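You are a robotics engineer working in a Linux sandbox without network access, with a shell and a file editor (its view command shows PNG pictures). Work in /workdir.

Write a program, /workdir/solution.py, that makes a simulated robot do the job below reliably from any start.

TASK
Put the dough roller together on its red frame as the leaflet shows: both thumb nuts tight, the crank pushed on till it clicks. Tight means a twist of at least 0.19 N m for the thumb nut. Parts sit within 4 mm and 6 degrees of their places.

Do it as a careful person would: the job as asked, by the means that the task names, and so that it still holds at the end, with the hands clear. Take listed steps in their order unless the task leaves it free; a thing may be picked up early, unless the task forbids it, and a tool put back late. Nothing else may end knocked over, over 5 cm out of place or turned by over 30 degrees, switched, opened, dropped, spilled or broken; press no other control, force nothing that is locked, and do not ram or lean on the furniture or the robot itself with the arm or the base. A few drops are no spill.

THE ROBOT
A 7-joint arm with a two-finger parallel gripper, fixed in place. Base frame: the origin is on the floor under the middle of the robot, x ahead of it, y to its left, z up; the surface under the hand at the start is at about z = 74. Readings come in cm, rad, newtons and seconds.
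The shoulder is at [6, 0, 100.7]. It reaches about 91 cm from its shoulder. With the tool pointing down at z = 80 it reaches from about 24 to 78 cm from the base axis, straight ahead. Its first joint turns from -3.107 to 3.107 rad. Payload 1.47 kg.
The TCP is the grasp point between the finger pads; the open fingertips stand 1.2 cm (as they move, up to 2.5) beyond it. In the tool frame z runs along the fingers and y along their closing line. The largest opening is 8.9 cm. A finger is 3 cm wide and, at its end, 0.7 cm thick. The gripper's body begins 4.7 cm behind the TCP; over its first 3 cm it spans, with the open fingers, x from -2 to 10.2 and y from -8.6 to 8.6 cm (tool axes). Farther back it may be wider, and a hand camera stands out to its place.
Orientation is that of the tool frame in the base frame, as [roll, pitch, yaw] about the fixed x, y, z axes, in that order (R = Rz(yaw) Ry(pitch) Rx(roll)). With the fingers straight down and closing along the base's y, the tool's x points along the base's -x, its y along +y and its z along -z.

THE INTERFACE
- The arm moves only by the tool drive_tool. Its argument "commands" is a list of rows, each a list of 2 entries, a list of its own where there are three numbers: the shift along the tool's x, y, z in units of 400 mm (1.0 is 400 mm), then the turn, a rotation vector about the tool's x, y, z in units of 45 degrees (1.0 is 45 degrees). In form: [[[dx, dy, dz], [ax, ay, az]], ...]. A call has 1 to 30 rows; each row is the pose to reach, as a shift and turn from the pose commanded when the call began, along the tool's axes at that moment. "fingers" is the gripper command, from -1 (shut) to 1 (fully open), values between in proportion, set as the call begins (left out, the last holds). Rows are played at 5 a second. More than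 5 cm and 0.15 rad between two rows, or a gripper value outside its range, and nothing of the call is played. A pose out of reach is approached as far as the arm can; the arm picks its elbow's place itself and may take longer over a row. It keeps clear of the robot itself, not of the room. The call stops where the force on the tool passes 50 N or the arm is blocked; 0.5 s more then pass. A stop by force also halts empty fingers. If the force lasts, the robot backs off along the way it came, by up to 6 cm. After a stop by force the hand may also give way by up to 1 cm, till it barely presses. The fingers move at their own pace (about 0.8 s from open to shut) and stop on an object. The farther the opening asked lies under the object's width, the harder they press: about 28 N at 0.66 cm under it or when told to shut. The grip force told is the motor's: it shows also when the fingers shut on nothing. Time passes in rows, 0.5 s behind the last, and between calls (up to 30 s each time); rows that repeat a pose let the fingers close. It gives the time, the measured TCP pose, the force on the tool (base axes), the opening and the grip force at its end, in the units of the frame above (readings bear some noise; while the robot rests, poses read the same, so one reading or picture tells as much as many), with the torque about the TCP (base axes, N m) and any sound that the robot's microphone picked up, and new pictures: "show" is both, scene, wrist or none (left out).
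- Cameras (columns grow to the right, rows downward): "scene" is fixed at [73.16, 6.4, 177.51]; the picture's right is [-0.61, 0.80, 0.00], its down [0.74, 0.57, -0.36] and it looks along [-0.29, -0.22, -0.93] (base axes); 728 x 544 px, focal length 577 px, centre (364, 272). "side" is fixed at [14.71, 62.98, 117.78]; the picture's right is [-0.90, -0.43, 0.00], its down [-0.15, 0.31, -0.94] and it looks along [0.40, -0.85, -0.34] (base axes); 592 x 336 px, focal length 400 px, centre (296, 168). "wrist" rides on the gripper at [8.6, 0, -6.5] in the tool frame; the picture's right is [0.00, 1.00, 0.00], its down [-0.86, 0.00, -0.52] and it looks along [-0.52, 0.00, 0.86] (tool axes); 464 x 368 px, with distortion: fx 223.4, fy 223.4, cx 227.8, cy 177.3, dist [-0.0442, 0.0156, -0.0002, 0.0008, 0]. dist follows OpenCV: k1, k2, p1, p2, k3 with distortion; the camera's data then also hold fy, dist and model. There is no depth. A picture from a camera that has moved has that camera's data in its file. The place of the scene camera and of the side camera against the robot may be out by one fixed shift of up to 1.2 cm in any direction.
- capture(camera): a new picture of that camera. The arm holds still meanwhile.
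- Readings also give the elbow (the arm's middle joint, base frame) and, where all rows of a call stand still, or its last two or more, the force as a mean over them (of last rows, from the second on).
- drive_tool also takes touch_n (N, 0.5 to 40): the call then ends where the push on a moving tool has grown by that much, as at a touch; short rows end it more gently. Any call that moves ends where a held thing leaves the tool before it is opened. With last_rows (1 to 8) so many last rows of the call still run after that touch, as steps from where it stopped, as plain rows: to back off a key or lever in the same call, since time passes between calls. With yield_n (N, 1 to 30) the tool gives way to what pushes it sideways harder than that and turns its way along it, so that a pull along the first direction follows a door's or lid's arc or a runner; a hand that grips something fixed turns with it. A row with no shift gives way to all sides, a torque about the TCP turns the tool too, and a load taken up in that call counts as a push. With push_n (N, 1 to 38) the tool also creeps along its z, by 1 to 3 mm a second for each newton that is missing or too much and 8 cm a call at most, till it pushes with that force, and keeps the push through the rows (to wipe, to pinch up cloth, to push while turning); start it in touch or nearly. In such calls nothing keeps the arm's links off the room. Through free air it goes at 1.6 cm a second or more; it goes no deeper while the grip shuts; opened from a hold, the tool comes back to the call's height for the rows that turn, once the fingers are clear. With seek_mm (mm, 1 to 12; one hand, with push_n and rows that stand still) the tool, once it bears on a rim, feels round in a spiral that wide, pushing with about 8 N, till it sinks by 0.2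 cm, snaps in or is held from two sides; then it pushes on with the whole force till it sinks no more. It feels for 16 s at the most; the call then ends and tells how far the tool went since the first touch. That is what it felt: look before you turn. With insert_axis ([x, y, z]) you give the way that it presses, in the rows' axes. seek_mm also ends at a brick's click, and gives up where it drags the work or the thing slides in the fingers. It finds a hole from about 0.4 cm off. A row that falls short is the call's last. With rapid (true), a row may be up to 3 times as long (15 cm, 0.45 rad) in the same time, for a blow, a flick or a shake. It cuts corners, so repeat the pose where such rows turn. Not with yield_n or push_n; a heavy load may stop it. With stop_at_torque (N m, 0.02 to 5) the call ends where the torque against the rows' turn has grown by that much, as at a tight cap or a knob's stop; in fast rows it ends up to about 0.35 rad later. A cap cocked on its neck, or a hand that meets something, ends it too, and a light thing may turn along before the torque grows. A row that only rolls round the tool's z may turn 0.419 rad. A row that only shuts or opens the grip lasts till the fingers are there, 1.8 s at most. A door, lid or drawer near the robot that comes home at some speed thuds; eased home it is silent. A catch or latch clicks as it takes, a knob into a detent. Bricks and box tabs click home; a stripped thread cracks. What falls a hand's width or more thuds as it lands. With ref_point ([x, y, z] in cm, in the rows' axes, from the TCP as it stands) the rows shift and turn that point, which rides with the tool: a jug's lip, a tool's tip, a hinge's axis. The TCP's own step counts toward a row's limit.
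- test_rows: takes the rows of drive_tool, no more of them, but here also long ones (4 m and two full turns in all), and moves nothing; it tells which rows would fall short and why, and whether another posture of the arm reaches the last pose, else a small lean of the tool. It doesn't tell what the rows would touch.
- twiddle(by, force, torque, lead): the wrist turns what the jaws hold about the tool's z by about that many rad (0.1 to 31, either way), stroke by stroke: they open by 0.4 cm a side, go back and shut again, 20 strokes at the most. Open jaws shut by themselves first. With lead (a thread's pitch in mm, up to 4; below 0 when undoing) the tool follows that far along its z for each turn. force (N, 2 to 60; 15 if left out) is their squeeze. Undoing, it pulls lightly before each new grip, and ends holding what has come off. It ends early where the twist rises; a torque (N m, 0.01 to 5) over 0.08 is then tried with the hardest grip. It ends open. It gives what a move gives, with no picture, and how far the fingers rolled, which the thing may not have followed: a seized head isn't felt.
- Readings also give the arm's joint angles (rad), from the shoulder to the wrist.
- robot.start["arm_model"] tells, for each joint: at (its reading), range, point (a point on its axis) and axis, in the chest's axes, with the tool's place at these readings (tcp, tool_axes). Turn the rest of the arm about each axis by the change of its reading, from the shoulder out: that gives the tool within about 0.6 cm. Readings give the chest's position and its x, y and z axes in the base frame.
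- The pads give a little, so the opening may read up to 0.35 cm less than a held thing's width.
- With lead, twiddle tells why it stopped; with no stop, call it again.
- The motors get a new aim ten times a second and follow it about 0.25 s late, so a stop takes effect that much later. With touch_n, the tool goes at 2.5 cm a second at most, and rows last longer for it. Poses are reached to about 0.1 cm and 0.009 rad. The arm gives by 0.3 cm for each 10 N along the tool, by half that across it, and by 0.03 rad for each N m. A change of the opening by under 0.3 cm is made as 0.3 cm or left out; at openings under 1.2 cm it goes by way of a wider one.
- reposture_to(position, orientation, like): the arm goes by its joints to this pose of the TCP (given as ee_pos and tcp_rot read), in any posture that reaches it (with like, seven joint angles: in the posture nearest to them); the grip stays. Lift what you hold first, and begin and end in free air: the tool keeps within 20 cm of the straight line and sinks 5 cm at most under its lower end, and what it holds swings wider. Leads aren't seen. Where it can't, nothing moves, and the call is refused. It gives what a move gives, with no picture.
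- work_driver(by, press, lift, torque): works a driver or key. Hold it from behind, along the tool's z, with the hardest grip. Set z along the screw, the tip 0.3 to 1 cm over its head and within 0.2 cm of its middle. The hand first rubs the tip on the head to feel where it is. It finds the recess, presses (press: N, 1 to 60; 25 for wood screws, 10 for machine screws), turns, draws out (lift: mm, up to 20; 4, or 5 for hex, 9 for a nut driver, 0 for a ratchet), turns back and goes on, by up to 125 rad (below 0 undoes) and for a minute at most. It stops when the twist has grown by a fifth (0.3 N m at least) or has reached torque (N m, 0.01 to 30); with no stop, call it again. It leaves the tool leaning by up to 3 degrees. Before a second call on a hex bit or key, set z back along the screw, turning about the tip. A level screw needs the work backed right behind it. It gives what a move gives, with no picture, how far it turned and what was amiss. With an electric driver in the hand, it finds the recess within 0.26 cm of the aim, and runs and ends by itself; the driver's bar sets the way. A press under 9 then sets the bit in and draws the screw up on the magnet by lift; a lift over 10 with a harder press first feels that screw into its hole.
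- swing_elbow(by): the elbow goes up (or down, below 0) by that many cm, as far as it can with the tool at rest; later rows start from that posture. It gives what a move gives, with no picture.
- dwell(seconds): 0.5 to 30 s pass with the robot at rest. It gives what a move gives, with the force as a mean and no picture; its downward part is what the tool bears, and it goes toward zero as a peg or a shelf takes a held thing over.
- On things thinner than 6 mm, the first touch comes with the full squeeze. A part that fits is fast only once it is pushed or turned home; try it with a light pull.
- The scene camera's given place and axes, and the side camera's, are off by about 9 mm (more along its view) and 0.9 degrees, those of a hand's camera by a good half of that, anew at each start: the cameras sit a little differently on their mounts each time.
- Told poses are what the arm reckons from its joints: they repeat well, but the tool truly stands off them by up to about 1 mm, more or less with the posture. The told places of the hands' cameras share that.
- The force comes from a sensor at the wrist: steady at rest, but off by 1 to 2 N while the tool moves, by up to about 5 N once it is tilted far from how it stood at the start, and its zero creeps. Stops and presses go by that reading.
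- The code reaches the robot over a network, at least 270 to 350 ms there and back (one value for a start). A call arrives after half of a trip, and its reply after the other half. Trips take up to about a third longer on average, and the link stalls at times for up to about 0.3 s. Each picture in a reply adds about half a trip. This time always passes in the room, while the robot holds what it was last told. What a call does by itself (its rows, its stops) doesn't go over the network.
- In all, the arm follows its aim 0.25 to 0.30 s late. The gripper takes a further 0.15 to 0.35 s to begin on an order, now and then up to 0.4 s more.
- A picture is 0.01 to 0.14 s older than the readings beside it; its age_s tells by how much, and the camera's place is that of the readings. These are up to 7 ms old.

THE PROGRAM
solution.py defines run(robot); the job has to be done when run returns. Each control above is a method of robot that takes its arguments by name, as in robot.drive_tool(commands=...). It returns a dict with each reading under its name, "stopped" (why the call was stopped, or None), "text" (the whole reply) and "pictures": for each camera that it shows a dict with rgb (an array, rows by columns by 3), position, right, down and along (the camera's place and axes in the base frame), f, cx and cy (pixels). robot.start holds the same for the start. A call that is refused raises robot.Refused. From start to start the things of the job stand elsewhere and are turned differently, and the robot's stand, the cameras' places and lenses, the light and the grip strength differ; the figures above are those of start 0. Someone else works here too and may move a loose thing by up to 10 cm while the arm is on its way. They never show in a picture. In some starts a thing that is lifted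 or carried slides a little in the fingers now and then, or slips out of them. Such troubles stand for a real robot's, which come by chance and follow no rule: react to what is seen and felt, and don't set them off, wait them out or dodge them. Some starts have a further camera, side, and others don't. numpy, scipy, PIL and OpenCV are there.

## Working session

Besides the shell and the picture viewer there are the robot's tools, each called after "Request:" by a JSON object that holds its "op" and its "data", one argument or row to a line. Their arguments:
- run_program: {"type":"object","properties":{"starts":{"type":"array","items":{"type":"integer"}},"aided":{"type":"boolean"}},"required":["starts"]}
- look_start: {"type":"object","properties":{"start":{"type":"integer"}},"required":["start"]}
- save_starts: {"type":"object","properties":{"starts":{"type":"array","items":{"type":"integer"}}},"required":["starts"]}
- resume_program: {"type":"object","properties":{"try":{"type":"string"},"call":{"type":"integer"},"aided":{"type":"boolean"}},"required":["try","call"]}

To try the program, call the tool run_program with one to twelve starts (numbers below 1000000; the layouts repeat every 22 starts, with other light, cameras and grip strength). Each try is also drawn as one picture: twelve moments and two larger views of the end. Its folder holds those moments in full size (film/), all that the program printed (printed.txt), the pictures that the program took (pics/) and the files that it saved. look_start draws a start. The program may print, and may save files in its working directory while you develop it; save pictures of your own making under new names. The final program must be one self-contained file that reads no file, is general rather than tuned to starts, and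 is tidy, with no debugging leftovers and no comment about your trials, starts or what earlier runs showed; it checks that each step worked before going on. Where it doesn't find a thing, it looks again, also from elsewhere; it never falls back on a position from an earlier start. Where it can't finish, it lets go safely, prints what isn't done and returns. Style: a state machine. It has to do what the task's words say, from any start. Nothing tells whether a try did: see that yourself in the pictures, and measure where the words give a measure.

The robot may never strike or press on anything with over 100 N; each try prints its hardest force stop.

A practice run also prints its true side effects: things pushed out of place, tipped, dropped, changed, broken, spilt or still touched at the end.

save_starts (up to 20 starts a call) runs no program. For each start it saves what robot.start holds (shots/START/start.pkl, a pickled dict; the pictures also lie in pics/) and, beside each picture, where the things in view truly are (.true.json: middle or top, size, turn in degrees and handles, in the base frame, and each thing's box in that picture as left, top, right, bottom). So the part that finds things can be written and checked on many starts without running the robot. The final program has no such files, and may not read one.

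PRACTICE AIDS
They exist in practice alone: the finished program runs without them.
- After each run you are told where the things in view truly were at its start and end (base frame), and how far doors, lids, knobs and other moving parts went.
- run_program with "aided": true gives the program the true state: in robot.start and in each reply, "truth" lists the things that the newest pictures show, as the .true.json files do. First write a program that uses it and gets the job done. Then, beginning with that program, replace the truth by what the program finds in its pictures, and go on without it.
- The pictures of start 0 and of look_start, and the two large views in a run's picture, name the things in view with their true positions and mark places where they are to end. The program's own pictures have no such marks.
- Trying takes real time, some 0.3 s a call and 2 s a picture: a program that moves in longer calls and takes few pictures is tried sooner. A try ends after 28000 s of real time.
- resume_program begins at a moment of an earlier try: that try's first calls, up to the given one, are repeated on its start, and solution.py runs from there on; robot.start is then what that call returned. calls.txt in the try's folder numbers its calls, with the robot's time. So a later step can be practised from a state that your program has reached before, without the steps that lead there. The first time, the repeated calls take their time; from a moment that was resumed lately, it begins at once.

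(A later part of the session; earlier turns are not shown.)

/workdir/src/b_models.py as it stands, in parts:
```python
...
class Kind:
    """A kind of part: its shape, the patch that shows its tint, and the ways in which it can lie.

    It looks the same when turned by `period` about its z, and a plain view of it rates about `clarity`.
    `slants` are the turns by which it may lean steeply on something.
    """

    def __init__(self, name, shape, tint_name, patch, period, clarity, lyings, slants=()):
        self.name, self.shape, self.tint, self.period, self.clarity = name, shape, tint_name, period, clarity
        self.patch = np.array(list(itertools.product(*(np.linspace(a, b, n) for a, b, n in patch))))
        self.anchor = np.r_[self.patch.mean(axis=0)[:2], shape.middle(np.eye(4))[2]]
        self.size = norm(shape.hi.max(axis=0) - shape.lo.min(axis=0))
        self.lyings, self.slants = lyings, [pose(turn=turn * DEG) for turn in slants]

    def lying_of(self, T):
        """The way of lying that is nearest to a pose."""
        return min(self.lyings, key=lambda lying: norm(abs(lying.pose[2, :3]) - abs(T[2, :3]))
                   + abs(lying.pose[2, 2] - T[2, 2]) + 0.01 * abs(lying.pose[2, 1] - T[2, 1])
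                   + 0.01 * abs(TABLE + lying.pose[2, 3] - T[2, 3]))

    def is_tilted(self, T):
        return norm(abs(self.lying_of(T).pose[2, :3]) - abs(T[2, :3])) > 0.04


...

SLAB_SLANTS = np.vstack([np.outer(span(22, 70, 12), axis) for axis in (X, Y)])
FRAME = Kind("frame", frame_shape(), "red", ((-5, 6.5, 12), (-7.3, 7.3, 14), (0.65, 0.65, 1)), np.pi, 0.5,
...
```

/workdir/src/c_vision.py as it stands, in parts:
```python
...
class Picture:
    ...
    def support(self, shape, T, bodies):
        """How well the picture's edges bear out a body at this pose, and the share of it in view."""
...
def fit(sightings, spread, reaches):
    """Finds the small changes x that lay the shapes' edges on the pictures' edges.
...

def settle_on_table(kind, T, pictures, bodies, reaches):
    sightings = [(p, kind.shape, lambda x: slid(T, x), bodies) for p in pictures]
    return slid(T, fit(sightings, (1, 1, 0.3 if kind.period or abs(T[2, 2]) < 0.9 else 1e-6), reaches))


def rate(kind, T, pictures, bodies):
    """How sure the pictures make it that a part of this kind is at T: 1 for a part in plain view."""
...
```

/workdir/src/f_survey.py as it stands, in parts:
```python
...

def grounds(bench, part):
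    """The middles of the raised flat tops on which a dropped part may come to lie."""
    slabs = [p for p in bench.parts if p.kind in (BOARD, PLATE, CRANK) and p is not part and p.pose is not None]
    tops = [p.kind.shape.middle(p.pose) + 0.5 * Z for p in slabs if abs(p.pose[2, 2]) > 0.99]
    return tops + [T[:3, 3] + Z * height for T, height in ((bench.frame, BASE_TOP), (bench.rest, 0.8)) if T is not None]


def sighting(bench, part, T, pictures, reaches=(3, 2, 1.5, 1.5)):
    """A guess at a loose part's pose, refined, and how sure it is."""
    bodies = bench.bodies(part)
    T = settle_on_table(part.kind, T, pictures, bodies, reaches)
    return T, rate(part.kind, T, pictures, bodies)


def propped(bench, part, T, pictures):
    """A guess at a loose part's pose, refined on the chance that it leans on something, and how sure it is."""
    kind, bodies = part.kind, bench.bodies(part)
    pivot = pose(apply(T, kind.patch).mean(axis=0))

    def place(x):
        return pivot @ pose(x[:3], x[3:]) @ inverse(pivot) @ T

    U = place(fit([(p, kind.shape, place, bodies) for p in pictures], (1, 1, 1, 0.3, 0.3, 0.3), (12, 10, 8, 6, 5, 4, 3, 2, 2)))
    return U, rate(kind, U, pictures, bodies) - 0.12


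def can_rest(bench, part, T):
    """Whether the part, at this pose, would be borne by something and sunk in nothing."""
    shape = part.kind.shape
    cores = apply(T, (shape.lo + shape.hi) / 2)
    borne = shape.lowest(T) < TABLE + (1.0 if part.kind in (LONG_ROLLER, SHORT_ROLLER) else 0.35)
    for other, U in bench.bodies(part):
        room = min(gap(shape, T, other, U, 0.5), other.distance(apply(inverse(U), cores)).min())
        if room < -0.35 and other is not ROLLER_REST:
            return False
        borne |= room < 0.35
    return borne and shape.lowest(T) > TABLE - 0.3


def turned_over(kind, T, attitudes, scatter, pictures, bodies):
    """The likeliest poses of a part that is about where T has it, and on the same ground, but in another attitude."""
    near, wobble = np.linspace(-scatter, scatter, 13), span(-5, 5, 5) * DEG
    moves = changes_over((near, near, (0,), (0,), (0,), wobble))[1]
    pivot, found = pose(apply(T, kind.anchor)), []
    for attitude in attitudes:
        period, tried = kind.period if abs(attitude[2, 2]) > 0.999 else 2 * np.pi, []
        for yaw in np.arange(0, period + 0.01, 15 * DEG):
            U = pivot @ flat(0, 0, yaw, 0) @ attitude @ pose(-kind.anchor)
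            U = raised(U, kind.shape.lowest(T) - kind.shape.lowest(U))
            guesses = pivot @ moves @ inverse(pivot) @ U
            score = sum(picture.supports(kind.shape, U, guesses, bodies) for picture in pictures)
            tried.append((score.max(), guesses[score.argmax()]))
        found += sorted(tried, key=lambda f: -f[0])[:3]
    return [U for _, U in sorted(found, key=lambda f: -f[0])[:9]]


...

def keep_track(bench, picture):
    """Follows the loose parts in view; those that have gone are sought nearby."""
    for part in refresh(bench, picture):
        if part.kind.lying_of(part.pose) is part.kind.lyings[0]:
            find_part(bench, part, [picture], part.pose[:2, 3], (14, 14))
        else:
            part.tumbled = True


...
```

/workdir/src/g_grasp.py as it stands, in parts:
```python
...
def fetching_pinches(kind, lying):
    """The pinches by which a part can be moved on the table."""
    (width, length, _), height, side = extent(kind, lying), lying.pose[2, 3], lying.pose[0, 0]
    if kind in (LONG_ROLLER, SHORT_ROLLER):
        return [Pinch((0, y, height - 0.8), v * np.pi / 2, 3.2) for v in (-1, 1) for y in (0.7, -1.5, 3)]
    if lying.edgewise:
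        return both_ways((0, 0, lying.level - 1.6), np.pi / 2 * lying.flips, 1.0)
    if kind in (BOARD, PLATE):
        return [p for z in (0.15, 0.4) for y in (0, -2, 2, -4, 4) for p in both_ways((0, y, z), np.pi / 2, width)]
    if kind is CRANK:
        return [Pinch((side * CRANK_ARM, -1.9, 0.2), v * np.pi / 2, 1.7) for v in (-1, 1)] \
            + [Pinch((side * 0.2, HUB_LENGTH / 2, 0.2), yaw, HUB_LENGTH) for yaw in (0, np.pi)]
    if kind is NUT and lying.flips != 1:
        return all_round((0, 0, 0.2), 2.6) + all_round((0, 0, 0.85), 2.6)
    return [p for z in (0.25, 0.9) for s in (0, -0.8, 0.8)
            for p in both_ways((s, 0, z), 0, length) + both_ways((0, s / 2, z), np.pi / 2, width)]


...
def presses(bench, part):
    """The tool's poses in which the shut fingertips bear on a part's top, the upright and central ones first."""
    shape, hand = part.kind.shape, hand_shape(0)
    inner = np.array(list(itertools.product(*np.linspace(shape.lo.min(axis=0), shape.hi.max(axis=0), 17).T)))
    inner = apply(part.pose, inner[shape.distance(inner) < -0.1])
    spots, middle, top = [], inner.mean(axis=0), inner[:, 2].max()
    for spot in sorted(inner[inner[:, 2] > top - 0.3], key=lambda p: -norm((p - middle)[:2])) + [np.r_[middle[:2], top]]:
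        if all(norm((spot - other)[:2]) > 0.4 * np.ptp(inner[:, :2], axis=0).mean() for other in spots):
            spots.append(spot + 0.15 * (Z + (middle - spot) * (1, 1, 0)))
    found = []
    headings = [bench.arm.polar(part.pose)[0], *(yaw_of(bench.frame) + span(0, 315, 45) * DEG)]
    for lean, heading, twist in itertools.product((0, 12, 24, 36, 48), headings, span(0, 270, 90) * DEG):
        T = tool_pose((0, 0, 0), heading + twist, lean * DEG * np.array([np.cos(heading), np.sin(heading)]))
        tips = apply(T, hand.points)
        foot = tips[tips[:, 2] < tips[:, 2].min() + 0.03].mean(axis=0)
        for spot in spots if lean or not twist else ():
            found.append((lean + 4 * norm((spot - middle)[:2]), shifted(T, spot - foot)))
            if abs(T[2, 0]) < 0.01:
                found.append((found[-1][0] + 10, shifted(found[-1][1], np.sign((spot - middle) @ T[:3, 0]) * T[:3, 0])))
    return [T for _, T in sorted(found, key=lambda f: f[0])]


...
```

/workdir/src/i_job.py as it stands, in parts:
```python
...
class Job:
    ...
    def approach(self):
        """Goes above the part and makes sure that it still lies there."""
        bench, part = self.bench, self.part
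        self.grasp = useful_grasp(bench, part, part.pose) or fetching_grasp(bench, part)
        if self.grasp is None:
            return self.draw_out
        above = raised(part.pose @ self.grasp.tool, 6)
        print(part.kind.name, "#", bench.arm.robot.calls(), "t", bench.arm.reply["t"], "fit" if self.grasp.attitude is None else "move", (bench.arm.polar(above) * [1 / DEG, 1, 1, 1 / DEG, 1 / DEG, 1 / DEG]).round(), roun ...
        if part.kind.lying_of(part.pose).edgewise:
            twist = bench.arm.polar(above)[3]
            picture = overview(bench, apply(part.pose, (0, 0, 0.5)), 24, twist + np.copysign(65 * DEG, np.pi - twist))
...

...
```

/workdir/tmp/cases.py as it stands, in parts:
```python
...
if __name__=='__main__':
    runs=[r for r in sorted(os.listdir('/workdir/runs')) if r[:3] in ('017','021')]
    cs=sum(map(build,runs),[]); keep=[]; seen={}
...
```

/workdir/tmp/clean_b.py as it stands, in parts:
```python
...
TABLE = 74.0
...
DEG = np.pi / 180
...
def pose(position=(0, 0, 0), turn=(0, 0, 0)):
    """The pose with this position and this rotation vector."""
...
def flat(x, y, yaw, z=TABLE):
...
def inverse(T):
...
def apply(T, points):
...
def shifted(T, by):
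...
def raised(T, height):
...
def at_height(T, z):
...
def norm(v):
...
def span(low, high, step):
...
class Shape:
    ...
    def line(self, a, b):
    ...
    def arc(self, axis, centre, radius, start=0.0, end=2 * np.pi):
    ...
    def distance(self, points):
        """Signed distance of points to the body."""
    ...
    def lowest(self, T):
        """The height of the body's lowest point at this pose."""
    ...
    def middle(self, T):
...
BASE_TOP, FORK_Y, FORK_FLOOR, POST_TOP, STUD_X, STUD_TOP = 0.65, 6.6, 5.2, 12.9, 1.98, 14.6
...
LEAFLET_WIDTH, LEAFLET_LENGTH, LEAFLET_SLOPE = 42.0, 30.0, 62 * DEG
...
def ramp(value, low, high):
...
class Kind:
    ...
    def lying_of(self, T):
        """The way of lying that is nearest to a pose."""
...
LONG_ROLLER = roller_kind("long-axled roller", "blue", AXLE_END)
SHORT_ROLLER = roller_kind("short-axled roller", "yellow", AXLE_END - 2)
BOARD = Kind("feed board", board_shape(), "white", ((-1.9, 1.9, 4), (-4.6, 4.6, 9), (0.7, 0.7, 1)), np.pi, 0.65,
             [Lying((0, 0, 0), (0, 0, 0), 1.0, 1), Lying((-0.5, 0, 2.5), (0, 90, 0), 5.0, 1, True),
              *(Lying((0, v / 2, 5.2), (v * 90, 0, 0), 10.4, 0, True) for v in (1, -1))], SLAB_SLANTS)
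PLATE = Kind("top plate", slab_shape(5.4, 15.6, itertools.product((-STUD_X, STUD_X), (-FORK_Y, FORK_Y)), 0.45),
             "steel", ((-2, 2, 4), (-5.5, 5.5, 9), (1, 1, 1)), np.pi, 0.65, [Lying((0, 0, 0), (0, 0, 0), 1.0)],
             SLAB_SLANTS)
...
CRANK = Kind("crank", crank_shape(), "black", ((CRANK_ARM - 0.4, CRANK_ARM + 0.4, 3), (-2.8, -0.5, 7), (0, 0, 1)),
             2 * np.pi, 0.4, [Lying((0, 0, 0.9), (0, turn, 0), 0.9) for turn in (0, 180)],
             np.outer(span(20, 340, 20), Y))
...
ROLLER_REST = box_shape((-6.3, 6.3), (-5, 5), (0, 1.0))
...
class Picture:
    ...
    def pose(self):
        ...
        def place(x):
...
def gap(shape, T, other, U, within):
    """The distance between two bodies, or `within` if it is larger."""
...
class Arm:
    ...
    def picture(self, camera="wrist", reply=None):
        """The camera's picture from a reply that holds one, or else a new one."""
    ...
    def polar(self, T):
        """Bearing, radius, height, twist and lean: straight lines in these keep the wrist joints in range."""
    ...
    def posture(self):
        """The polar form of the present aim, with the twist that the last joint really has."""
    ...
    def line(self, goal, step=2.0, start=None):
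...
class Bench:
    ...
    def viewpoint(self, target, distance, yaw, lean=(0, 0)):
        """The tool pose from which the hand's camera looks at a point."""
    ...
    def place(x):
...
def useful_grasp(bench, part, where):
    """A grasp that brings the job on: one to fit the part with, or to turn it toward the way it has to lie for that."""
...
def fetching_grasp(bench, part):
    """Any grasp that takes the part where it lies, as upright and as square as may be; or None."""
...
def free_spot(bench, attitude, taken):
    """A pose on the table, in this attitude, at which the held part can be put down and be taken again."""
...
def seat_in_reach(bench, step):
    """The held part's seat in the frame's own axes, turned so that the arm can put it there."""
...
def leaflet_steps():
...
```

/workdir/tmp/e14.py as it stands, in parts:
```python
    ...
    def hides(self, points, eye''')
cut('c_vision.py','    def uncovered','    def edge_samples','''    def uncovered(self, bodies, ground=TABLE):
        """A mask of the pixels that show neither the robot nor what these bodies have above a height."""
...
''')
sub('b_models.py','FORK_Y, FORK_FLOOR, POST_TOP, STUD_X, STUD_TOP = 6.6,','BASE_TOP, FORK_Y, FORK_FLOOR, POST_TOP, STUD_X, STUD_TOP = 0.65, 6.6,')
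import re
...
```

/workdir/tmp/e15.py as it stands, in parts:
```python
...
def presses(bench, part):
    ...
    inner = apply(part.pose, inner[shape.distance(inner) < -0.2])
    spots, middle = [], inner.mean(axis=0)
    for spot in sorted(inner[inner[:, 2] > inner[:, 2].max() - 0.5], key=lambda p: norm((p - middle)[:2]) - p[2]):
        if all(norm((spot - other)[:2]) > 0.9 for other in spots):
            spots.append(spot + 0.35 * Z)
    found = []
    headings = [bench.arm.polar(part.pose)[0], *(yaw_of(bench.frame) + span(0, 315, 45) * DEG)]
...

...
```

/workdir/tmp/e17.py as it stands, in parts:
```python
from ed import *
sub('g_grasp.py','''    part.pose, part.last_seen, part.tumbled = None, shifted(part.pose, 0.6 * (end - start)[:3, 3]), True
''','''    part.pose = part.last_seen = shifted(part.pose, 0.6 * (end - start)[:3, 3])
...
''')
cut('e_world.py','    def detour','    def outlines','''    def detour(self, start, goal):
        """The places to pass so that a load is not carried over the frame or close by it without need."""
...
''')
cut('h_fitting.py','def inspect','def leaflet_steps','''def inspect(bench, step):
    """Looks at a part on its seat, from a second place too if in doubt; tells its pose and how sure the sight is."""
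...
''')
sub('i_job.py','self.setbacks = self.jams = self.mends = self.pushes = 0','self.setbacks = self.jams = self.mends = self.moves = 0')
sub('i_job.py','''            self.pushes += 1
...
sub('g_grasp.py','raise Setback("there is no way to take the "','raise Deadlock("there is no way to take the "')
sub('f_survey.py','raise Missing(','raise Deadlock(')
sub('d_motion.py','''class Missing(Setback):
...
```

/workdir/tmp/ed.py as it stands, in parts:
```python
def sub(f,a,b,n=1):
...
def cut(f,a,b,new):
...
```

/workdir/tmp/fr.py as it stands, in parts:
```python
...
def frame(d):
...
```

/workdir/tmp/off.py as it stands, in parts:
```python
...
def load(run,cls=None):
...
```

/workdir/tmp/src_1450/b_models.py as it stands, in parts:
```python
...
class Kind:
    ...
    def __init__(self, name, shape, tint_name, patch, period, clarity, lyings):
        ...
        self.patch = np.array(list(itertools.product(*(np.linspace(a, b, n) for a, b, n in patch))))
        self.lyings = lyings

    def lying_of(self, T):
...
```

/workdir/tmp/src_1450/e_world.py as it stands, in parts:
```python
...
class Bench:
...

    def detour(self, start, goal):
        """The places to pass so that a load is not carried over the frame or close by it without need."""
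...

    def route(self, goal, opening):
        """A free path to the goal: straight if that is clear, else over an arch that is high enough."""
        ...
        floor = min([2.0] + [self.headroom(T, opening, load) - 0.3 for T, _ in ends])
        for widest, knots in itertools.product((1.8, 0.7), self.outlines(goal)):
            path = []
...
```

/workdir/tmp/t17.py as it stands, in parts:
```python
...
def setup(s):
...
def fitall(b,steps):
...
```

View /workdir/runs/023_start67/film.png

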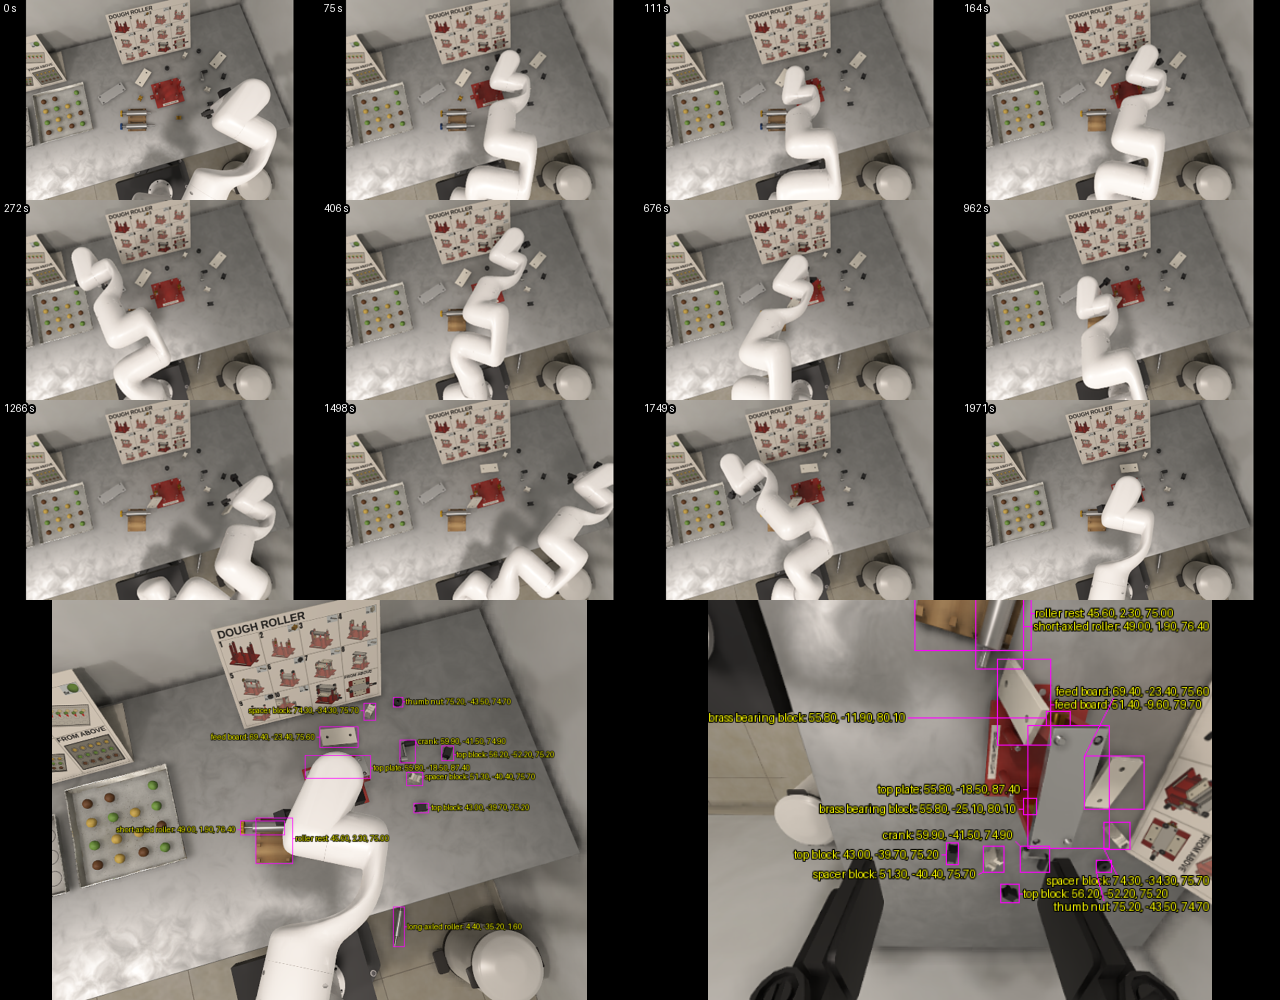

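```bash
cd /workdir; rm -rf tmp/src_1630; cp -r src tmp/src_1630; cd tmp; cat ed.py; cat t17.py | head -30; sed -i "s/if r\[:3\] in ('017','021')/if r[:3] in ('017','021','023')/" cases.py; timeout 500 python3 cases.py; python3 - <<'E'
import pickle
cs=pickle.load(open('cases.pkl','rb'))
for n,c in enumerate(cs):
    if c['run'][:3]=='023': print(n,c['run'][4:],c['calls'],'C' if c['close'] else 'W',c['truth']['name'][:9],c['truth']['centre'],c['truth']['tilt'])
E
```

```text
def sub(f,a,b,n=1):
    f='/workdir/src/'+f if '/' not in f else f
    s=open(f).read(); assert a in s,(f,a); open(f,'w').write(s.replace(a,b,n))
def cut(f,a,b,new):
    f='/workdir/src/'+f if '/' not in f else f
    s=open(f).read(); i=s.index(a); j=s.index(b,i+1) if b else len(s); open(f,'w').write(s[:i]+new+s[j:])
from off import *
from kin import Kin
def setup(s):
    st=pickle.load(open(f'/workdir/shots/{s}/start.pkl','rb')); b=Bench(Fake(st)); arm=b.arm
    c=spot_frame([arm.picture('scene'),arm.picture('wrist')]); b.frame=flat(*c,45*DEG if s==16 else 0)
    T=truth(s); used=set()
    lf=[t for t in T if t['name']=='leaflet']
    b.leaflet=b.frame@flat(24,0,0,0)@pose(turn=(0,-LEAFLET_SLOPE,0))
    for p in b.parts:
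        for t in T:
            if t['name']==p.kind.name and tuple(t['centre']) not in used:
                used.add(tuple(t['centre'])); off=90 if p.kind in (BOARD,PLATE,LONG_ROLLER,SHORT_ROLLER) else 0
                p.pose=flat(*t['centre'][:2],(t['yaw']-off)*DEG)@p.kind.lyings[0].pose; break
    r=[p.pose for p in b.parts[:2] if p.loose]
    if len(r)==2: b.rest=at_height(between(*r,.5),TABLE)
    return b,st
def pol(b,T): return (b.arm.polar(T)*[1/DEG,1,1,1/DEG,1/DEG,1/DEG]).round().astype(int)[[1,3,4,5]].tolist()
def goto(b,T):
    path=b.route(T,b.arm.opening); b.arm.aim=b.arm.at=T; b.arm.reply['joint angles'][6]=np.pi-b.arm.polar(T)[3]; return len(path)
def fitall(b,steps):
    for st in steps:
        p=next(p for p in b.parts if p.kind is st.kind and not p.fitted); p.pose=b.frame@pose(st.place); p.fitted=True
if __name__=='__main__':
  for s in range(22):
    b,st=setup(s); arm=b.arm; steps=leaflet_steps(); fitall(b,steps[:8])
    for step in steps[8:10]:
        ps=[p for p in b.parts if p.kind is BOARD and p.loose]
        if not ps: print(s,'unseen'); continue
        part=min(ps,key=lambda p:arm.polar(p.pose)[1]); part.bound_for=step.place; out=[]; t=time.time()
        try:
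296 169 73
Counter({('feed board', np.False_): 45, ('feed board', np.True_): 27, ('thumb nut', np.True_): 19, ('thumb nut', np.False_): 13, ('brass bearing block', np.True_): 11, ('top plate', np.False_): 10, ('brass bearing block', np.False_): 9, ('long-axled roller', np.False_): 8, ('spacer block', np.False_): 6, ('top plate', np.True_): 5, ('top block', np.True_): 4, ('crank', np.False_): 3, ('crank', np.True_): 3, ('long-axled roller', np.True_): 3, ('top block', np.False_): 2, ('spacer block', np.True_): 1})
124 start64 (44, 44) W long-axle [47.4, -2.7, 76.6] 103
125 start64 (44, 45) W long-axle [47.4, -2.7, 76.6] 103
126 start64 (45, 46) W long-axle [47.4, -2.7, 76.6] 103
127 start64 (47, 48) C long-axle [47.4, -2.7, 76.6] 103
128 start64 (48, 49) C long-axle [47.4, -2.7, 76.6] 103
129 start64 (57, 57) W long-axle [47.4, -2.7, 76.6] 103
130 start64 (81, 82) C feed boar [67.4, -7.2, 74.5] 0
131 start64 (92, 92) W feed boar [68.7, 0.2, 79.2] 90
132 start64 (103, 104) C feed boar [38.4, -10.4, 74.5] 180
133 start64 (124, 124) W feed boar [51.3, -29.9, 79.2] 90
134 start64 (166, 166) W feed boar [51.2, -29.9, 79.2] 90
135 start64 (177, 178) C feed boar [69.9, -22.8, 74.5] 180
136 start65 (70, 70) W feed boar [49.9, 33.4, 74.5] 0
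137 start65 (71, 72) C feed boar [49.9, 33.4, 74.5] 0
138 start65 (82, 82) W feed boar [51.6, 25.0, 79.2] 90
139 start65 (121, 121) W feed boar [45.9, -37.3, 79.2] 90
140 start65 (131, 132) C feed boar [76.1, -18.6, 74.5] 0
141 start65 (143, 143) W feed boar [48.7, -27.3, 79.2] 90
142 start65 (171, 171) W top plate [45.2, -2.5, 75.3] 17
143 start65 (186, 186) W top plate [65.2, -8.1, 89.1] 13
144 start65 (186, 187) W top plate [65.2, -8.1, 89.1] 13
145 start65 (187, 188) W top plate [65.2, -8.1, 89.1] 13
146 start66 (61, 61) W feed boar [72.2, 4.4, 74.5] 0
147 start66 (62, 63) C feed boar [72.2, 4.4, 74.5] 0
148 start66 (73, 73) W feed boar [68.9, 2.5, 79.2] 90
149 start66 (116, 116) W feed boar [71.3, -5.1, 79.2] 90
150 start66 (127, 128) C feed boar [71.1, -3.9, 74.5] 180
151 start66 (138, 138) W feed boar [68.9, -0.1, 79.2] 90
152 start66 (164, 164) W top plate [58.2, 8.2, 74.5] 0
153 start66 (165, 166) C top plate [58.2, 8.2, 74.5] 0
154 start66 (185, 185) W top plate [60.6, 4.0, 74.5] 0
155 start66 (185, 186) W top plate [60.6, 4.0, 74.5] 0
156 start66 (186, 187) C top plate [60.6, 4.0, 74.5] 0
157 start67 (103, 103) W feed boar [68.9, -5.1, 79.2] 90
158 start67 (152, 153) C feed boar [51.4, -9.6, 79.7] 105
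159 start67 (169, 170) W feed boar [51.4, -9.6, 79.7] 105
160 start67 (171, 172) W feed boar [51.4, -9.6, 79.7] 105
161 start67 (188, 188) W feed boar [36.1, -44.8, 79.2] 90
162 start67 (195, 196) C feed boar [36.9, -46.1, 79.2] 90
163 start67 (196, 197) C feed boar [36.9, -46.1, 79.2] 90
164 start67 (207, 208) C feed boar [69.4, -23.4, 75.6] 13
165 start67 (207, 208) C thumb nut [70.1, -21.1, 74.9] 13
166 start67 (208, 209) C feed boar [69.4, -23.4, 75.6] 13
167 start67 (208, 209) C thumb nut [70.1, -21.1, 74.9] 13
168 start67 (253, 254) C feed boar [51.4, -9.6, 79.7] 105
```

```bash
cd /workdir/tmp; cat > e20.py <<'E'
from ed import *
# routes
cut('e_world.py','    def detour(self','    def route(self','''    def detours(self, start, goal):
        """The best few rows of places to pass so that a load is not carried over the frame or close by it without need."""
        a, b, hub = (complex(*apply(inverse(self.frame), p)[:2]) for p in (start[:3, 3], goal[:3, 3], self.arm.shoulder))
        corners = [complex(x, y) for x in (-19, 13) for y in (-18, 18)]
        porches = [complex(x, b.imag) for x in (-19, 13)] + [complex(b.real, y) for y in (-18, 18)]
        ways = [list(way) for count in range(3) for way in itertools.permutations(corners, count)]

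        def cost(way):
            arcs = [hub + np.geomspace(p - hub, q - hub, 20) for p, q in zip([a] + way, way + [b])]
            near = [ramp(np.hypot(np.maximum(abs(arc.real) - 7, 0), np.maximum(abs(arc.imag) - 8, 0)), 11, 0) for arc in arcs]
            return sum(1 + abs(arc[-1] - arc[0]) * (1 + 8 * (share ** 2).mean()) for arc, share in zip(arcs, near))

        ways = sorted(ways + [way + [porch] for way in ways for porch in porches], key=cost)[:4]
        return [[self.frame @ flat(place.real, place.imag, 0, 0) for place in way]
                for way in ways if cost(way) < 1.25 * cost(ways[0])]

    def outlines(self, goal):
        """The corners, in polar form, of ever higher paths to the goal."""
        arm, ways = self.arm, [[]]
        a, b = arm.posture(), arm.polar(goal)
        if self.held:
            start, end = (T @ self.in_hand for T in (arm.aim, goal))
            ways = [[shifted(T, (goal - end)[:3, 3]) for T in way] for way in self.detours(start, end)]
        if not ways[0]:
            yield [a, b]
        for z, way in itertools.product(TABLE + np.arange(8, 34, 3), ways):
            passes = [np.r_[arm.polar(T)[:2], z, (a + (b - a) * (k + 1) / len(way))[3:]] for k, T in enumerate(way)]
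            top = max(z, b[2])
            if z > min(a[2], b[2]):
                yield [a, np.r_[a[:2], max(z, a[2]), a[3:]], *passes, *(np.r_[q[:2], top, q[3:]] for q in passes[-1:] + [b]), b]

''')
sub('e_world.py','itertools.product((1.8, 0.7), self.outlines(goal))','itertools.product((1.8, 0.7, 0.15), self.outlines(goal))')
E
python3 e20.py; cat > t45.py <<'E'
from t17 import *
import time
tot=[]
for s in range(22):
    b,st=setup(s); arm=b.arm; steps=leaflet_steps(); fitall(b,steps[:8]); line=[]
    for step in steps[8:10]:
        ps=[p for p in b.parts if p.kind is BOARD and p.loose]
        if not ps: continue
        part=min(ps,key=lambda p:arm.polar(p.pose)[1]); part.bound_for=step.place
        try:
            for n in range(4):
                g=useful_grasp(b,part,part.pose) or fetching_grasp(b,part)
                if g is None: line.append('nograsp'); break
                T=part.pose@g.tool; arm.aim=arm.at=raised(T,4); arm.reply['joint angles'][6]=np.pi-arm.polar(T)[3]; arm.opening=arm.holding=g.width
                b.held,b.in_hand,b.lay=part,inverse(g.tool),part.kind.lying_of(part.pose)
                t=time.time()
                if g.attitude is None:
                    seat=seat_in_reach(b,step); goal=b.frame@shifted(seat,(np.sign(step.place[0])*3,0,7))@inverse(b.in_hand)
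                else:
                    spot=free_spot(b,g.attitude,[]); goal=raised(spot,3)@inverse(b.in_hand)
                path=b.route(goal,arm.opening); P=np.array([BOARD.shape.middle(inverse(b.frame)@T@b.in_hand) for T in path])
                over=(abs(P[:,0])<9)&(abs(P[:,1])<12)
                line.append(f"{'F' if g.attitude is None else 'm'}{len(path)}/{over.sum()}/z{P[:,2].max():.0f}/{time.time()-t:.0f}s"+(f"({P[0,0]:.0f},{P[0,1]:.0f})" if g.attitude is None else '')); tot.append((len(path),over.sum(),P[:,2].max()))
                b.held=None
                if g.attitude is None: break
                part.pose=at_height(spot,TABLE+part.kind.lying_of(spot).pose[2,3])
        except Setback as e: line.append(str(e)); b.held=None
        part.pose=b.frame@pose(step.place); part.fitted=True; line.append('|')
    print(s,*line,flush=True)
print(np.sum(tot,axis=0),len(tot))
E
cat off.py | head -20; timeout 550 python3 t45.py
```

```text
import sys,glob,pickle,time
sys.path.insert(0,'/workdir/tmp')
exec(''.join(open(f).read()+'\n\n' for f in sorted(glob.glob('/workdir/src/*.py'))))
from lay import truth
from mont import mont
np.set_printoptions(precision=3,suppress=True,linewidth=150)
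class Fake:
    def __init__(s,start): s.start=start
def load(run,cls=None):
    st,log=pickle.load(open(f'/workdir/runs/{run}/log.pkl','rb'))
    b=(cls or Bench)(Fake(st)); arm=b.arm
    pics=[]
    for c in ('scene','wrist'):
        if c in st['pictures']: p=arm.picture(c); p.call=0; pics.append(p)
    for i,(n,kw,r,_) in enumerate(log):
        if 'ee_pos' in r: arm.read(r)
        for c in r.get('pictures',{}):
            p=arm.picture(c,r); p.call=i+1; pics.append(p)
    return b,pics,log
def draw(p,bodies,sc=2,hide=(),col=(0,255,0)):
0 m8/0/z4/1s m23/0/z12/1s F28/2/z17/0s(-2,-16) | m32/0/z12/1s F25/2/z17/0s(-2,-16) |
1 m23/0/z12/1s F33/2/z17/0s(13,14) | m25/0/z12/0s F27/2/z17/0s(-12,-19) |
2 m43/0/z9/1s F29/2/z17/0s(-7,-24) | m28/0/z9/1s F23/2/z17/0s(11,16) |
3 m11/0/z6/1s m25/0/z12/2s F27/2/z17/0s(-10,-14) | m28/0/z12/1s F27/2/z17/0s(-10,-14) |
4 m22/0/z9/1s F27/2/z17/0s(3,26) | m19/0/z6/1s m26/0/z9/0s F25/2/z17/0s(-7,-21) |
5 m17/0/z6/1s m25/0/z9/0s F27/2/z17/0s(-10,-16) | m25/0/z12/1s F26/2/z17/0s(-10,-16) |
6 m23/5/z9/1s F28/2/z17/0s(0,-16) | m9/0/z6/1s m22/0/z12/1s F22/2/z17/0s(8,19) |
7 m49/0/z12/2s F28/2/z17/0s(-2,-16) | m18/0/z9/1s F23/2/z17/0s(8,-14) |
8 m18/0/z9/1s F32/2/z17/0s(13,14) | m42/10/z18/2s F26/2/z17/0s(-10,-21) |
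9 m50/0/z12/2s F27/2/z17/0s(-7,-16) | m14/0/z6/1s m25/0/z9/0s F25/2/z17/0s(-7,-19) |
10 m26/0/z9/0s F29/2/z17/0s(-7,-26) | m26/0/z12/1s F25/2/z17/0s(-2,-16) |
11 m15/0/z6/2s m25/0/z9/0s F28/2/z17/0s(-7,-19) | m33/0/z12/1s F25/2/z17/0s(-2,-16) |
12 m27/0/z9/1s F34/2/z17/0s(16,-1) | m22/0/z12/0s F26/2/z17/0s(0,-26) |
13 m25/0/z9/1s F32/2/z17/0s(13,14) | m28/0/z9/2s F26/2/z17/0s(-2,-29) |
14 m29/0/z9/1s F34/2/z17/0s(15,9) | m26/0/z12/1s F26/2/z17/0s(-5,-19) |
15 m25/0/z9/1s F28/2/z17/0s(3,-16) | m18/0/z9/0s F22/2/z17/0s(8,19) |
16 m24/0/z12/2s m22/0/z12/0s F26/2/z17/0s(-12,-19) | m26/0/z9/0s F26/2/z17/0s(-15,-24) |
17 m20/0/z6/2s m25/0/z9/0s F28/2/z17/0s(-22,-24) | m16/0/z6/1s m25/0/z9/0s F28/2/z17/0s(-22,-24) |
18 m35/0/z12/2s F28/2/z17/0s(-2,-19) | m24/0/z12/1s F27/2/z17/0s(-10,-24) |
19 m19/0/z6/2s m25/0/z9/0s F28/2/z17/0s(-17,-24) | nograsp |
20 m17/0/z9/1s F33/2/z17/0s(13,14) | m9/0/z4/0s m23/0/z9/0s F26/2/z17/0s(-5,-19) |
21 m23/0/z12/2s m25/0/z9/0s F26/2/z17/0s(-12,-16) | m21/0/z6/1s m23/0/z9/0s F25/2/z17/0s(-12,-16) |
[2548.     101.    1261.145] 100
```

```bash
cd /workdir/tmp; cat > e21.py <<'E'
from ed import *
cut('f_survey.py','def grounds(','def turned_over(','''def grounds(bench, part):
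    """The middles of the raised flat tops on which a dropped part may come to lie."""
    slabs = [p for p in bench.parts if p.kind in (BOARD, PLATE, CRANK) and p is not part and p.pose is not None]
    tops = [p.kind.shape.middle(p.pose) + 0.5 * Z for p in slabs if abs(p.pose[2, 2]) > 0.99]
    levels = [(bench.frame, BASE_TOP), (bench.rest, 0.8)] + [(bench.frame, STUD_TOP - 0.3)] * (part.kind in (BOARD, PLATE))
    return tops + [T[:3, 3] + Z * height for T, height in levels if T is not None]


def belief(bench, part, T, pictures):
    """How sure it is that a loose part is at T; not at all where it is mostly hidden or off the open table."""
    bodies, middle = bench.bodies(part), part.kind.shape.middle(T)
    x, y, _ = apply(inverse(bench.frame), middle)
    _, across, before = apply(inverse(bench.leaflet), middle)
    if x < -32 or y < -55 or before < 0 and abs(across) < LEAFLET_WIDTH / 2 + 2:
        return 0.0
    share = max(picture.support(part.kind.shape, T, bodies)[1] for picture in pictures)
    return rate(part.kind, T, pictures, bodies) * ramp(share, 0.1, 0.45)


def sighting(bench, part, T, pictures):
    """A guess at a loose part's pose, refined, and how sure it is."""
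    T = settle_on_table(part.kind, T, pictures, bench.bodies(part))
    return T, belief(bench, part, T, pictures)


def propped(bench, part, T, pictures):
    """A guess at a loose part's pose, refined on the chance that it leans on something, and how sure it is."""
    pivot = pose(apply(T, part.kind.patch).mean(axis=0))

    def place(x):
        return pivot @ pose(x[:3], x[3:]) @ inverse(pivot) @ T

    sightings = [(picture, part.kind.shape, place, bench.bodies(part)) for picture in pictures]
    U = place(fit(sightings, (1, 1, 1, 0.3, 0.3, 0.3), (12, 10, 8, 6, 5, 4, 3, 2, 2)))
    return U, belief(bench, part, U, pictures) - 0.12


def can_rest(bench, part, T):
    """Whether the part, at this pose, would be borne by something and sunk in nothing that it could not have pushed."""
    shape = part.kind.shape
    cores = apply(T, (shape.lo + shape.hi) / 2)
    light = [ROLLER_REST] + [p.kind.shape for p in bench.parts if p.loose and p.kind.size < 0.7 * part.kind.size]
    borne = shape.lowest(T) < TABLE + (1.0 if part.kind in (LONG_ROLLER, SHORT_ROLLER) else 0.35)
    for other, U in bench.bodies(part):
        room = min(gap(shape, T, other, U, 0.5), other.distance(apply(inverse(U), cores)).min())
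        if room < -0.35 and other not in light:
            return False
        borne |= room < 0.35
    return borne and shape.lowest(T) > TABLE - 0.3


''')
sub('c_vision.py','def settle_on_table(kind, T, pictures, bodies, reaches):','def settle_on_table(kind, T, pictures, bodies):')
sub('c_vision.py','else 1e-6), reaches))','else 1e-6), (3, 2, 1.5, 1.5)))')
sub('g_grasp.py','''    spots, middle, top = [], inner.mean(axis=0), inner[:, 2].max()
    for spot in sorted(inner[inner[:, 2] > top - 0.3], key=lambda p: -norm((p - middle)[:2])) + [np.r_[middle[:2], top]]:
''','''    spots, middle = [], inner.mean(axis=0)
    off = norm((inner - middle)[:, :2])
    crown = np.r_[middle[:2], inner[off < off.min() + 1.5, 2].max()]
    for spot in sorted(inner[inner[:, 2] > inner[:, 2].max() - 0.3], key=lambda p: -norm((p - middle)[:2])) + [crown]:
''')
sub('h_fitting.py','''    if kind is CRANK:
        view = bench.viewpoint(apply''','''    if kind is PLATE:
        near, tilts = span(-0.9, 0.9, 0.3), span(-0.24, 0.24, 0.08)
        spans, spread = (near, near, span(0, 2, 0.5), tilts[2:5], tilts, (-0.04, 0, 0.04)), (0.3, 0.3, 0.3, 0.1, 0.15, 0.1)
    if kind is CRANK:
        view = bench.viewpoint(apply''')
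sub('i_job.py','''        if part.kind.lying_of(part.pose).edgewise:
            twist''','''        bench.shunned.append(raised(above, -6))
        if part.kind.lying_of(part.pose).edgewise:
            twist''')
sub('i_job.py','''        keep_track(bench, picture)
''','''        bench.shunned.pop()
        keep_track(bench, picture)
''')
sub('i_job.py','"""Goes above the part and makes sure that it still lies there."""','"""Goes above the part and makes sure that it still lies there; a grasp stays shunned if the hand cannot get there."""')
E
python3 e21.py; timeout 300 python3 t43.py 127,128,158,164,165,166,167,168,88,89,163 v
```

```text
88 BAD start56 (367, 368) C [58.1, -16.4, 76.3] 7 err 99.0 2s thumb nut [ 58.3 -16.4  76.4]L0t=0.53 [ 58.  -16.7  76.7]L1=0.33 [ 58.4 -17.8  75.3]L1=0.20 [0.53, 0.33, 0.17]
89 BAD start56 (368, 369) C [58.1, -16.4, 76.3] 7 err 99.0 2s thumb nut [ 58.3 -16.4  76.4]L0t=0.38 [ 59.6 -19.4  74.8]L2=0.25 [ 59.6 -19.6  74.8]L0=0.22 [0.38, 0.24, 0.25]
127 ok  start64 (47, 48) C [47.4, -2.7, 76.6] 103 err 0.2 18s long-axle [47.3 -2.9 76.6]L0t=0.71 [46.7 -0.7 75.6]L1=0.39 [47.3 -3.5 76.4]L0=0.30 [0.71, 0.39]
128 ok  start64 (48, 49) C [47.4, -2.7, 76.6] 103 err 0.4 19s long-axle [47.2 -2.8 76.3]L0t=0.55 [48.6 -6.4 75.6]L1=0.37 [47.4 -1.3 76.8]L0t=0.37 [0.55, 0.37]
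158 BAD start67 (152, 153) C [51.4, -9.6, 79.7] 105 err 99.0 9s feed boar [51.4 -8.2 80. ]L3=0.24 [51.4 -8.1 80. ]L3=0.22 [52.  -9.3 77.3]L1=0.21 [0.11, 0.21, 0.24, 0.24]
163 ok  start67 (196, 197) C [36.9, -46.1, 79.2] 90 err 0.1 7s feed boar [ 36.9 -46.2  79.2]L2=0.72 [ 36.9 -46.2  79.2]L2=0.69 [ 35.9 -47.   76.5]L1=0.25 [0.09, 0.25, 0.72, 0.72]
164 ok  start67 (207, 208) C [69.4, -23.4, 75.6] 13 err 0.2 10s feed boar [ 69.3 -23.5  75.6]L0t=0.74 [ 68.8 -23.5  74.5]L0=0.49 [ 70.  -23.8  74.5]L0=0.29 [0.74, 0.25, 0.09, 0.04]
165 BAD start67 (207, 208) C [70.1, -21.1, 74.9] 13 err 99.0 2s thumb nut [ 72.7 -22.4  75.3]L1=0.52 [ 72.6 -22.4  75.3]L1=0.38 [ 72.8 -22.6  76.2]L1t=0.30 [0.17, 0.52, 0.18]
166 ok  start67 (208, 209) C [69.4, -23.4, 75.6] 13 err 0.2 9s feed boar [ 69.3 -23.5  75.6]L0t=0.71 [ 69.2 -23.5  74.5]L0=0.43 [ 72.1 -22.6  76.5]L1=0.26 [0.71, 0.26, 0.14, 0.2]
167 BAD start67 (208, 209) C [70.1, -21.1, 74.9] 13 err 99.0 1s thumb nut [ 71.3 -27.3  75.3]L1=0.45 [ 70.5 -28.6  75.3]L1=0.15 [ 71.2 -27.4  75.3]L1=0.14 [0.07, 0.45, 0.11]
168 BAD start67 (253, 254) C [51.4, -9.6, 79.7] 105 err 99.0 9s feed boar [51.5 -7.3 80.6]L3t=0.30 [51.2 -6.6 79.5]L3t=0.30 [51.4 -7.1 79.9]L3t=0.26 [0.14, 0.21, 0.3, 0.3]
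feed 0.24 feed 0.3 feed 0.71 feed 0.72 feed 0.74 long-0.55 long-0.71 thumb0.38 thumb0.45 thumb0.52 thumb0.53
bad 6 89
```

View /workdir/tmp/m.jpg

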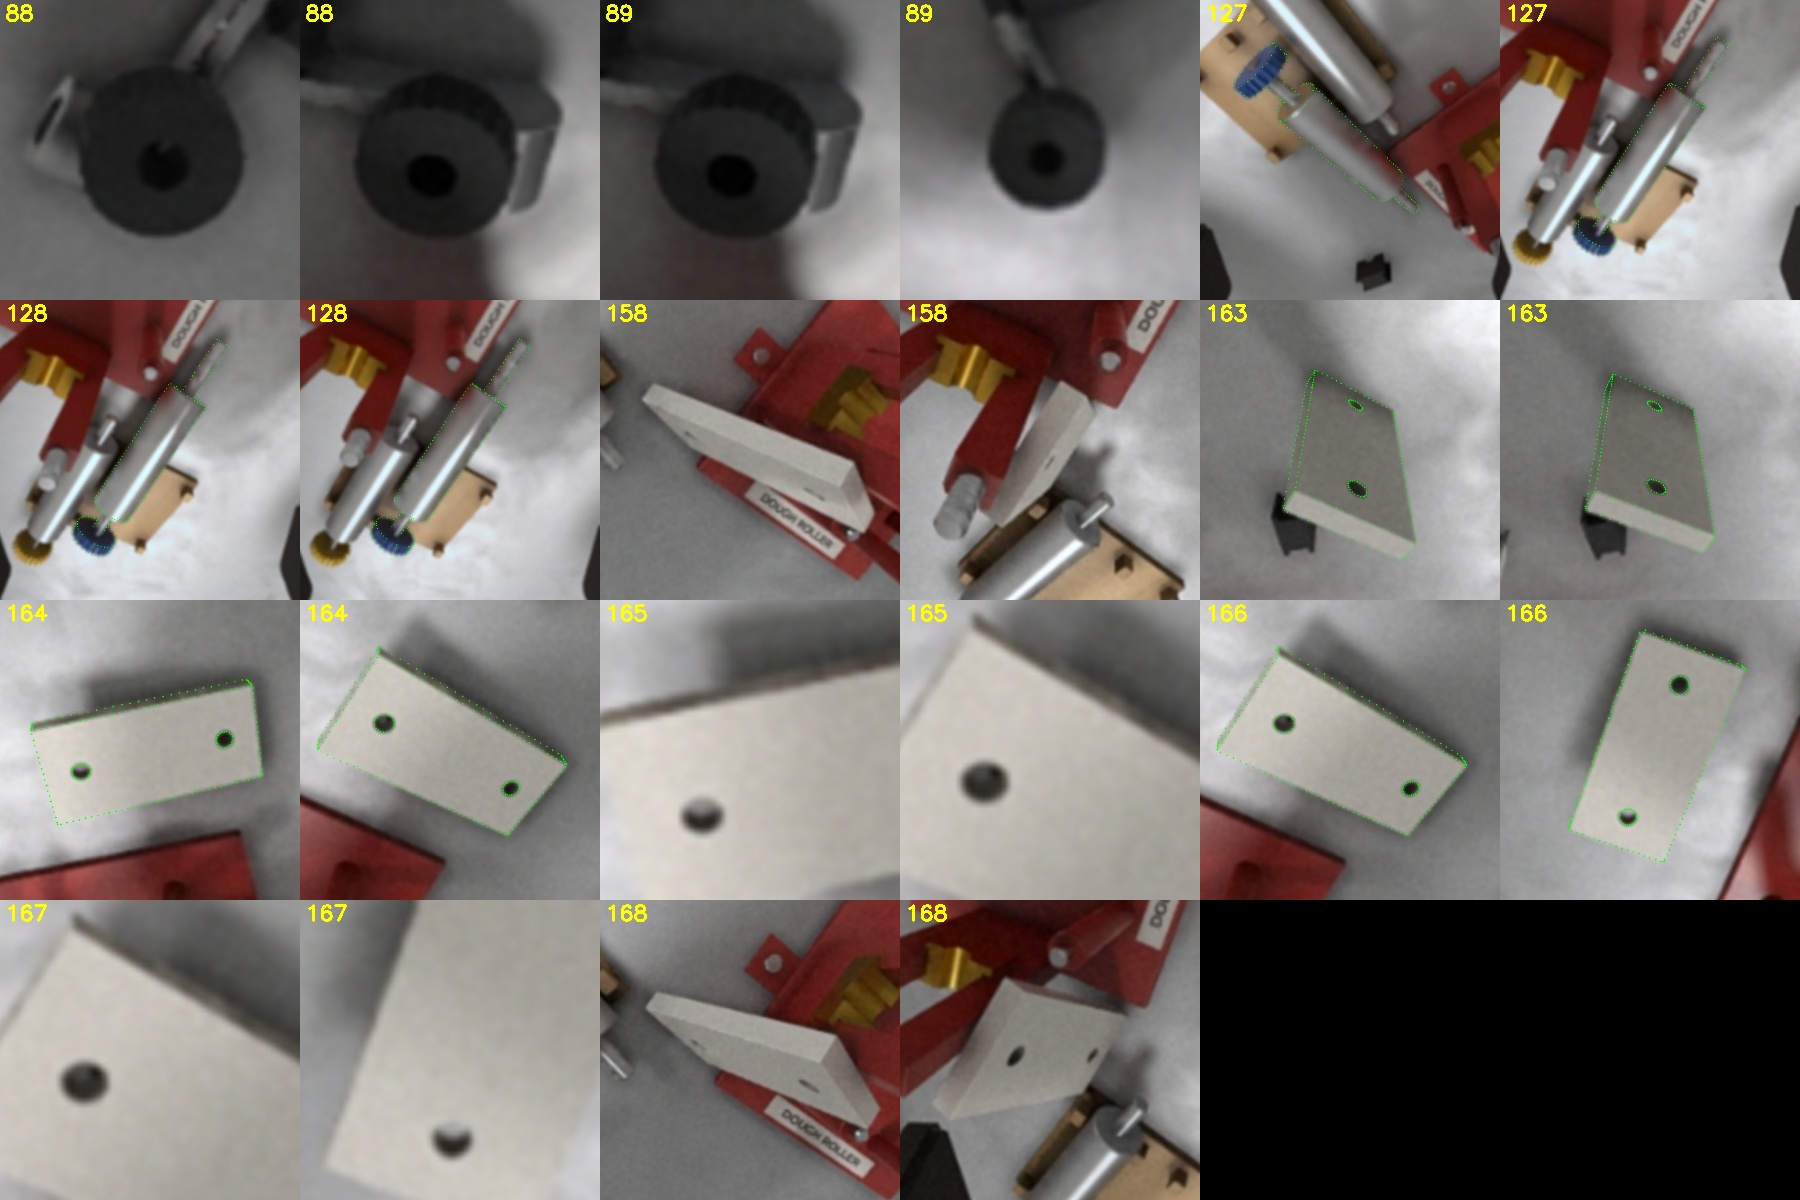

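```bash
cd /workdir/tmp; cat > e22.py <<'E'
from ed import *
sub('b_models.py','''SLAB_SLANTS = np.vstack([np.outer(span(22, 70, 12), axis) for axis in (X, Y)])''','''SLAB_SLANTS = [*((0, tilt, spin) for tilt in span(22, 82, 12) for spin in (0, 90)),
               *((0, tilt, spin) for tilt in (30, 55, 78) for spin in (22, 45, 68, 112, 135, 158))]''')
sub('b_models.py','''        self.lyings, self.slants = lyings, [pose(turn=turn * DEG) for turn in slants]''','''        self.lyings = lyings
        self.slants = [pose(turn=Rotation.from_euler("XYZ", turns, degrees=True).as_rotvec()) for turns in slants]''')
sub('b_models.py','`slants` are the turns by which it may lean steeply on something.','`slants` are the turns about its x, y and z, in degrees, by which it may lean steeply on something.')
E
python3 e22.py; timeout 300 python3 t43.py 158,168,127 v
```

```text
127 ok  start64 (47, 48) C [47.4, -2.7, 76.6] 103 err 0.2 20s long-axle [47.3 -2.9 76.6]L0t=0.71 [46.7 -0.7 75.6]L1=0.39 [47.3 -3.5 76.4]L0=0.30 [0.71, 0.39]
158 BAD start67 (152, 153) C [51.4, -9.6, 79.7] 105 err 99.0 22s feed boar [51.4 -8.2 80. ]L3=0.24 [51.4 -8.1 80. ]L3=0.22 [52.  -9.3 77.3]L1=0.21 [0.11, 0.21, 0.24, 0.24]
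168 BAD start67 (253, 254) C [51.4, -9.6, 79.7] 105 err 99.0 20s feed boar [51.5 -7.3 80.6]L3t=0.30 [51.2 -6.6 79.5]L3t=0.30 [51.4 -7.1 79.9]L3t=0.26 [0.14, 0.21, 0.3, 0.3]
feed 0.24 feed 0.3 long-0.71
bad 2 62
```

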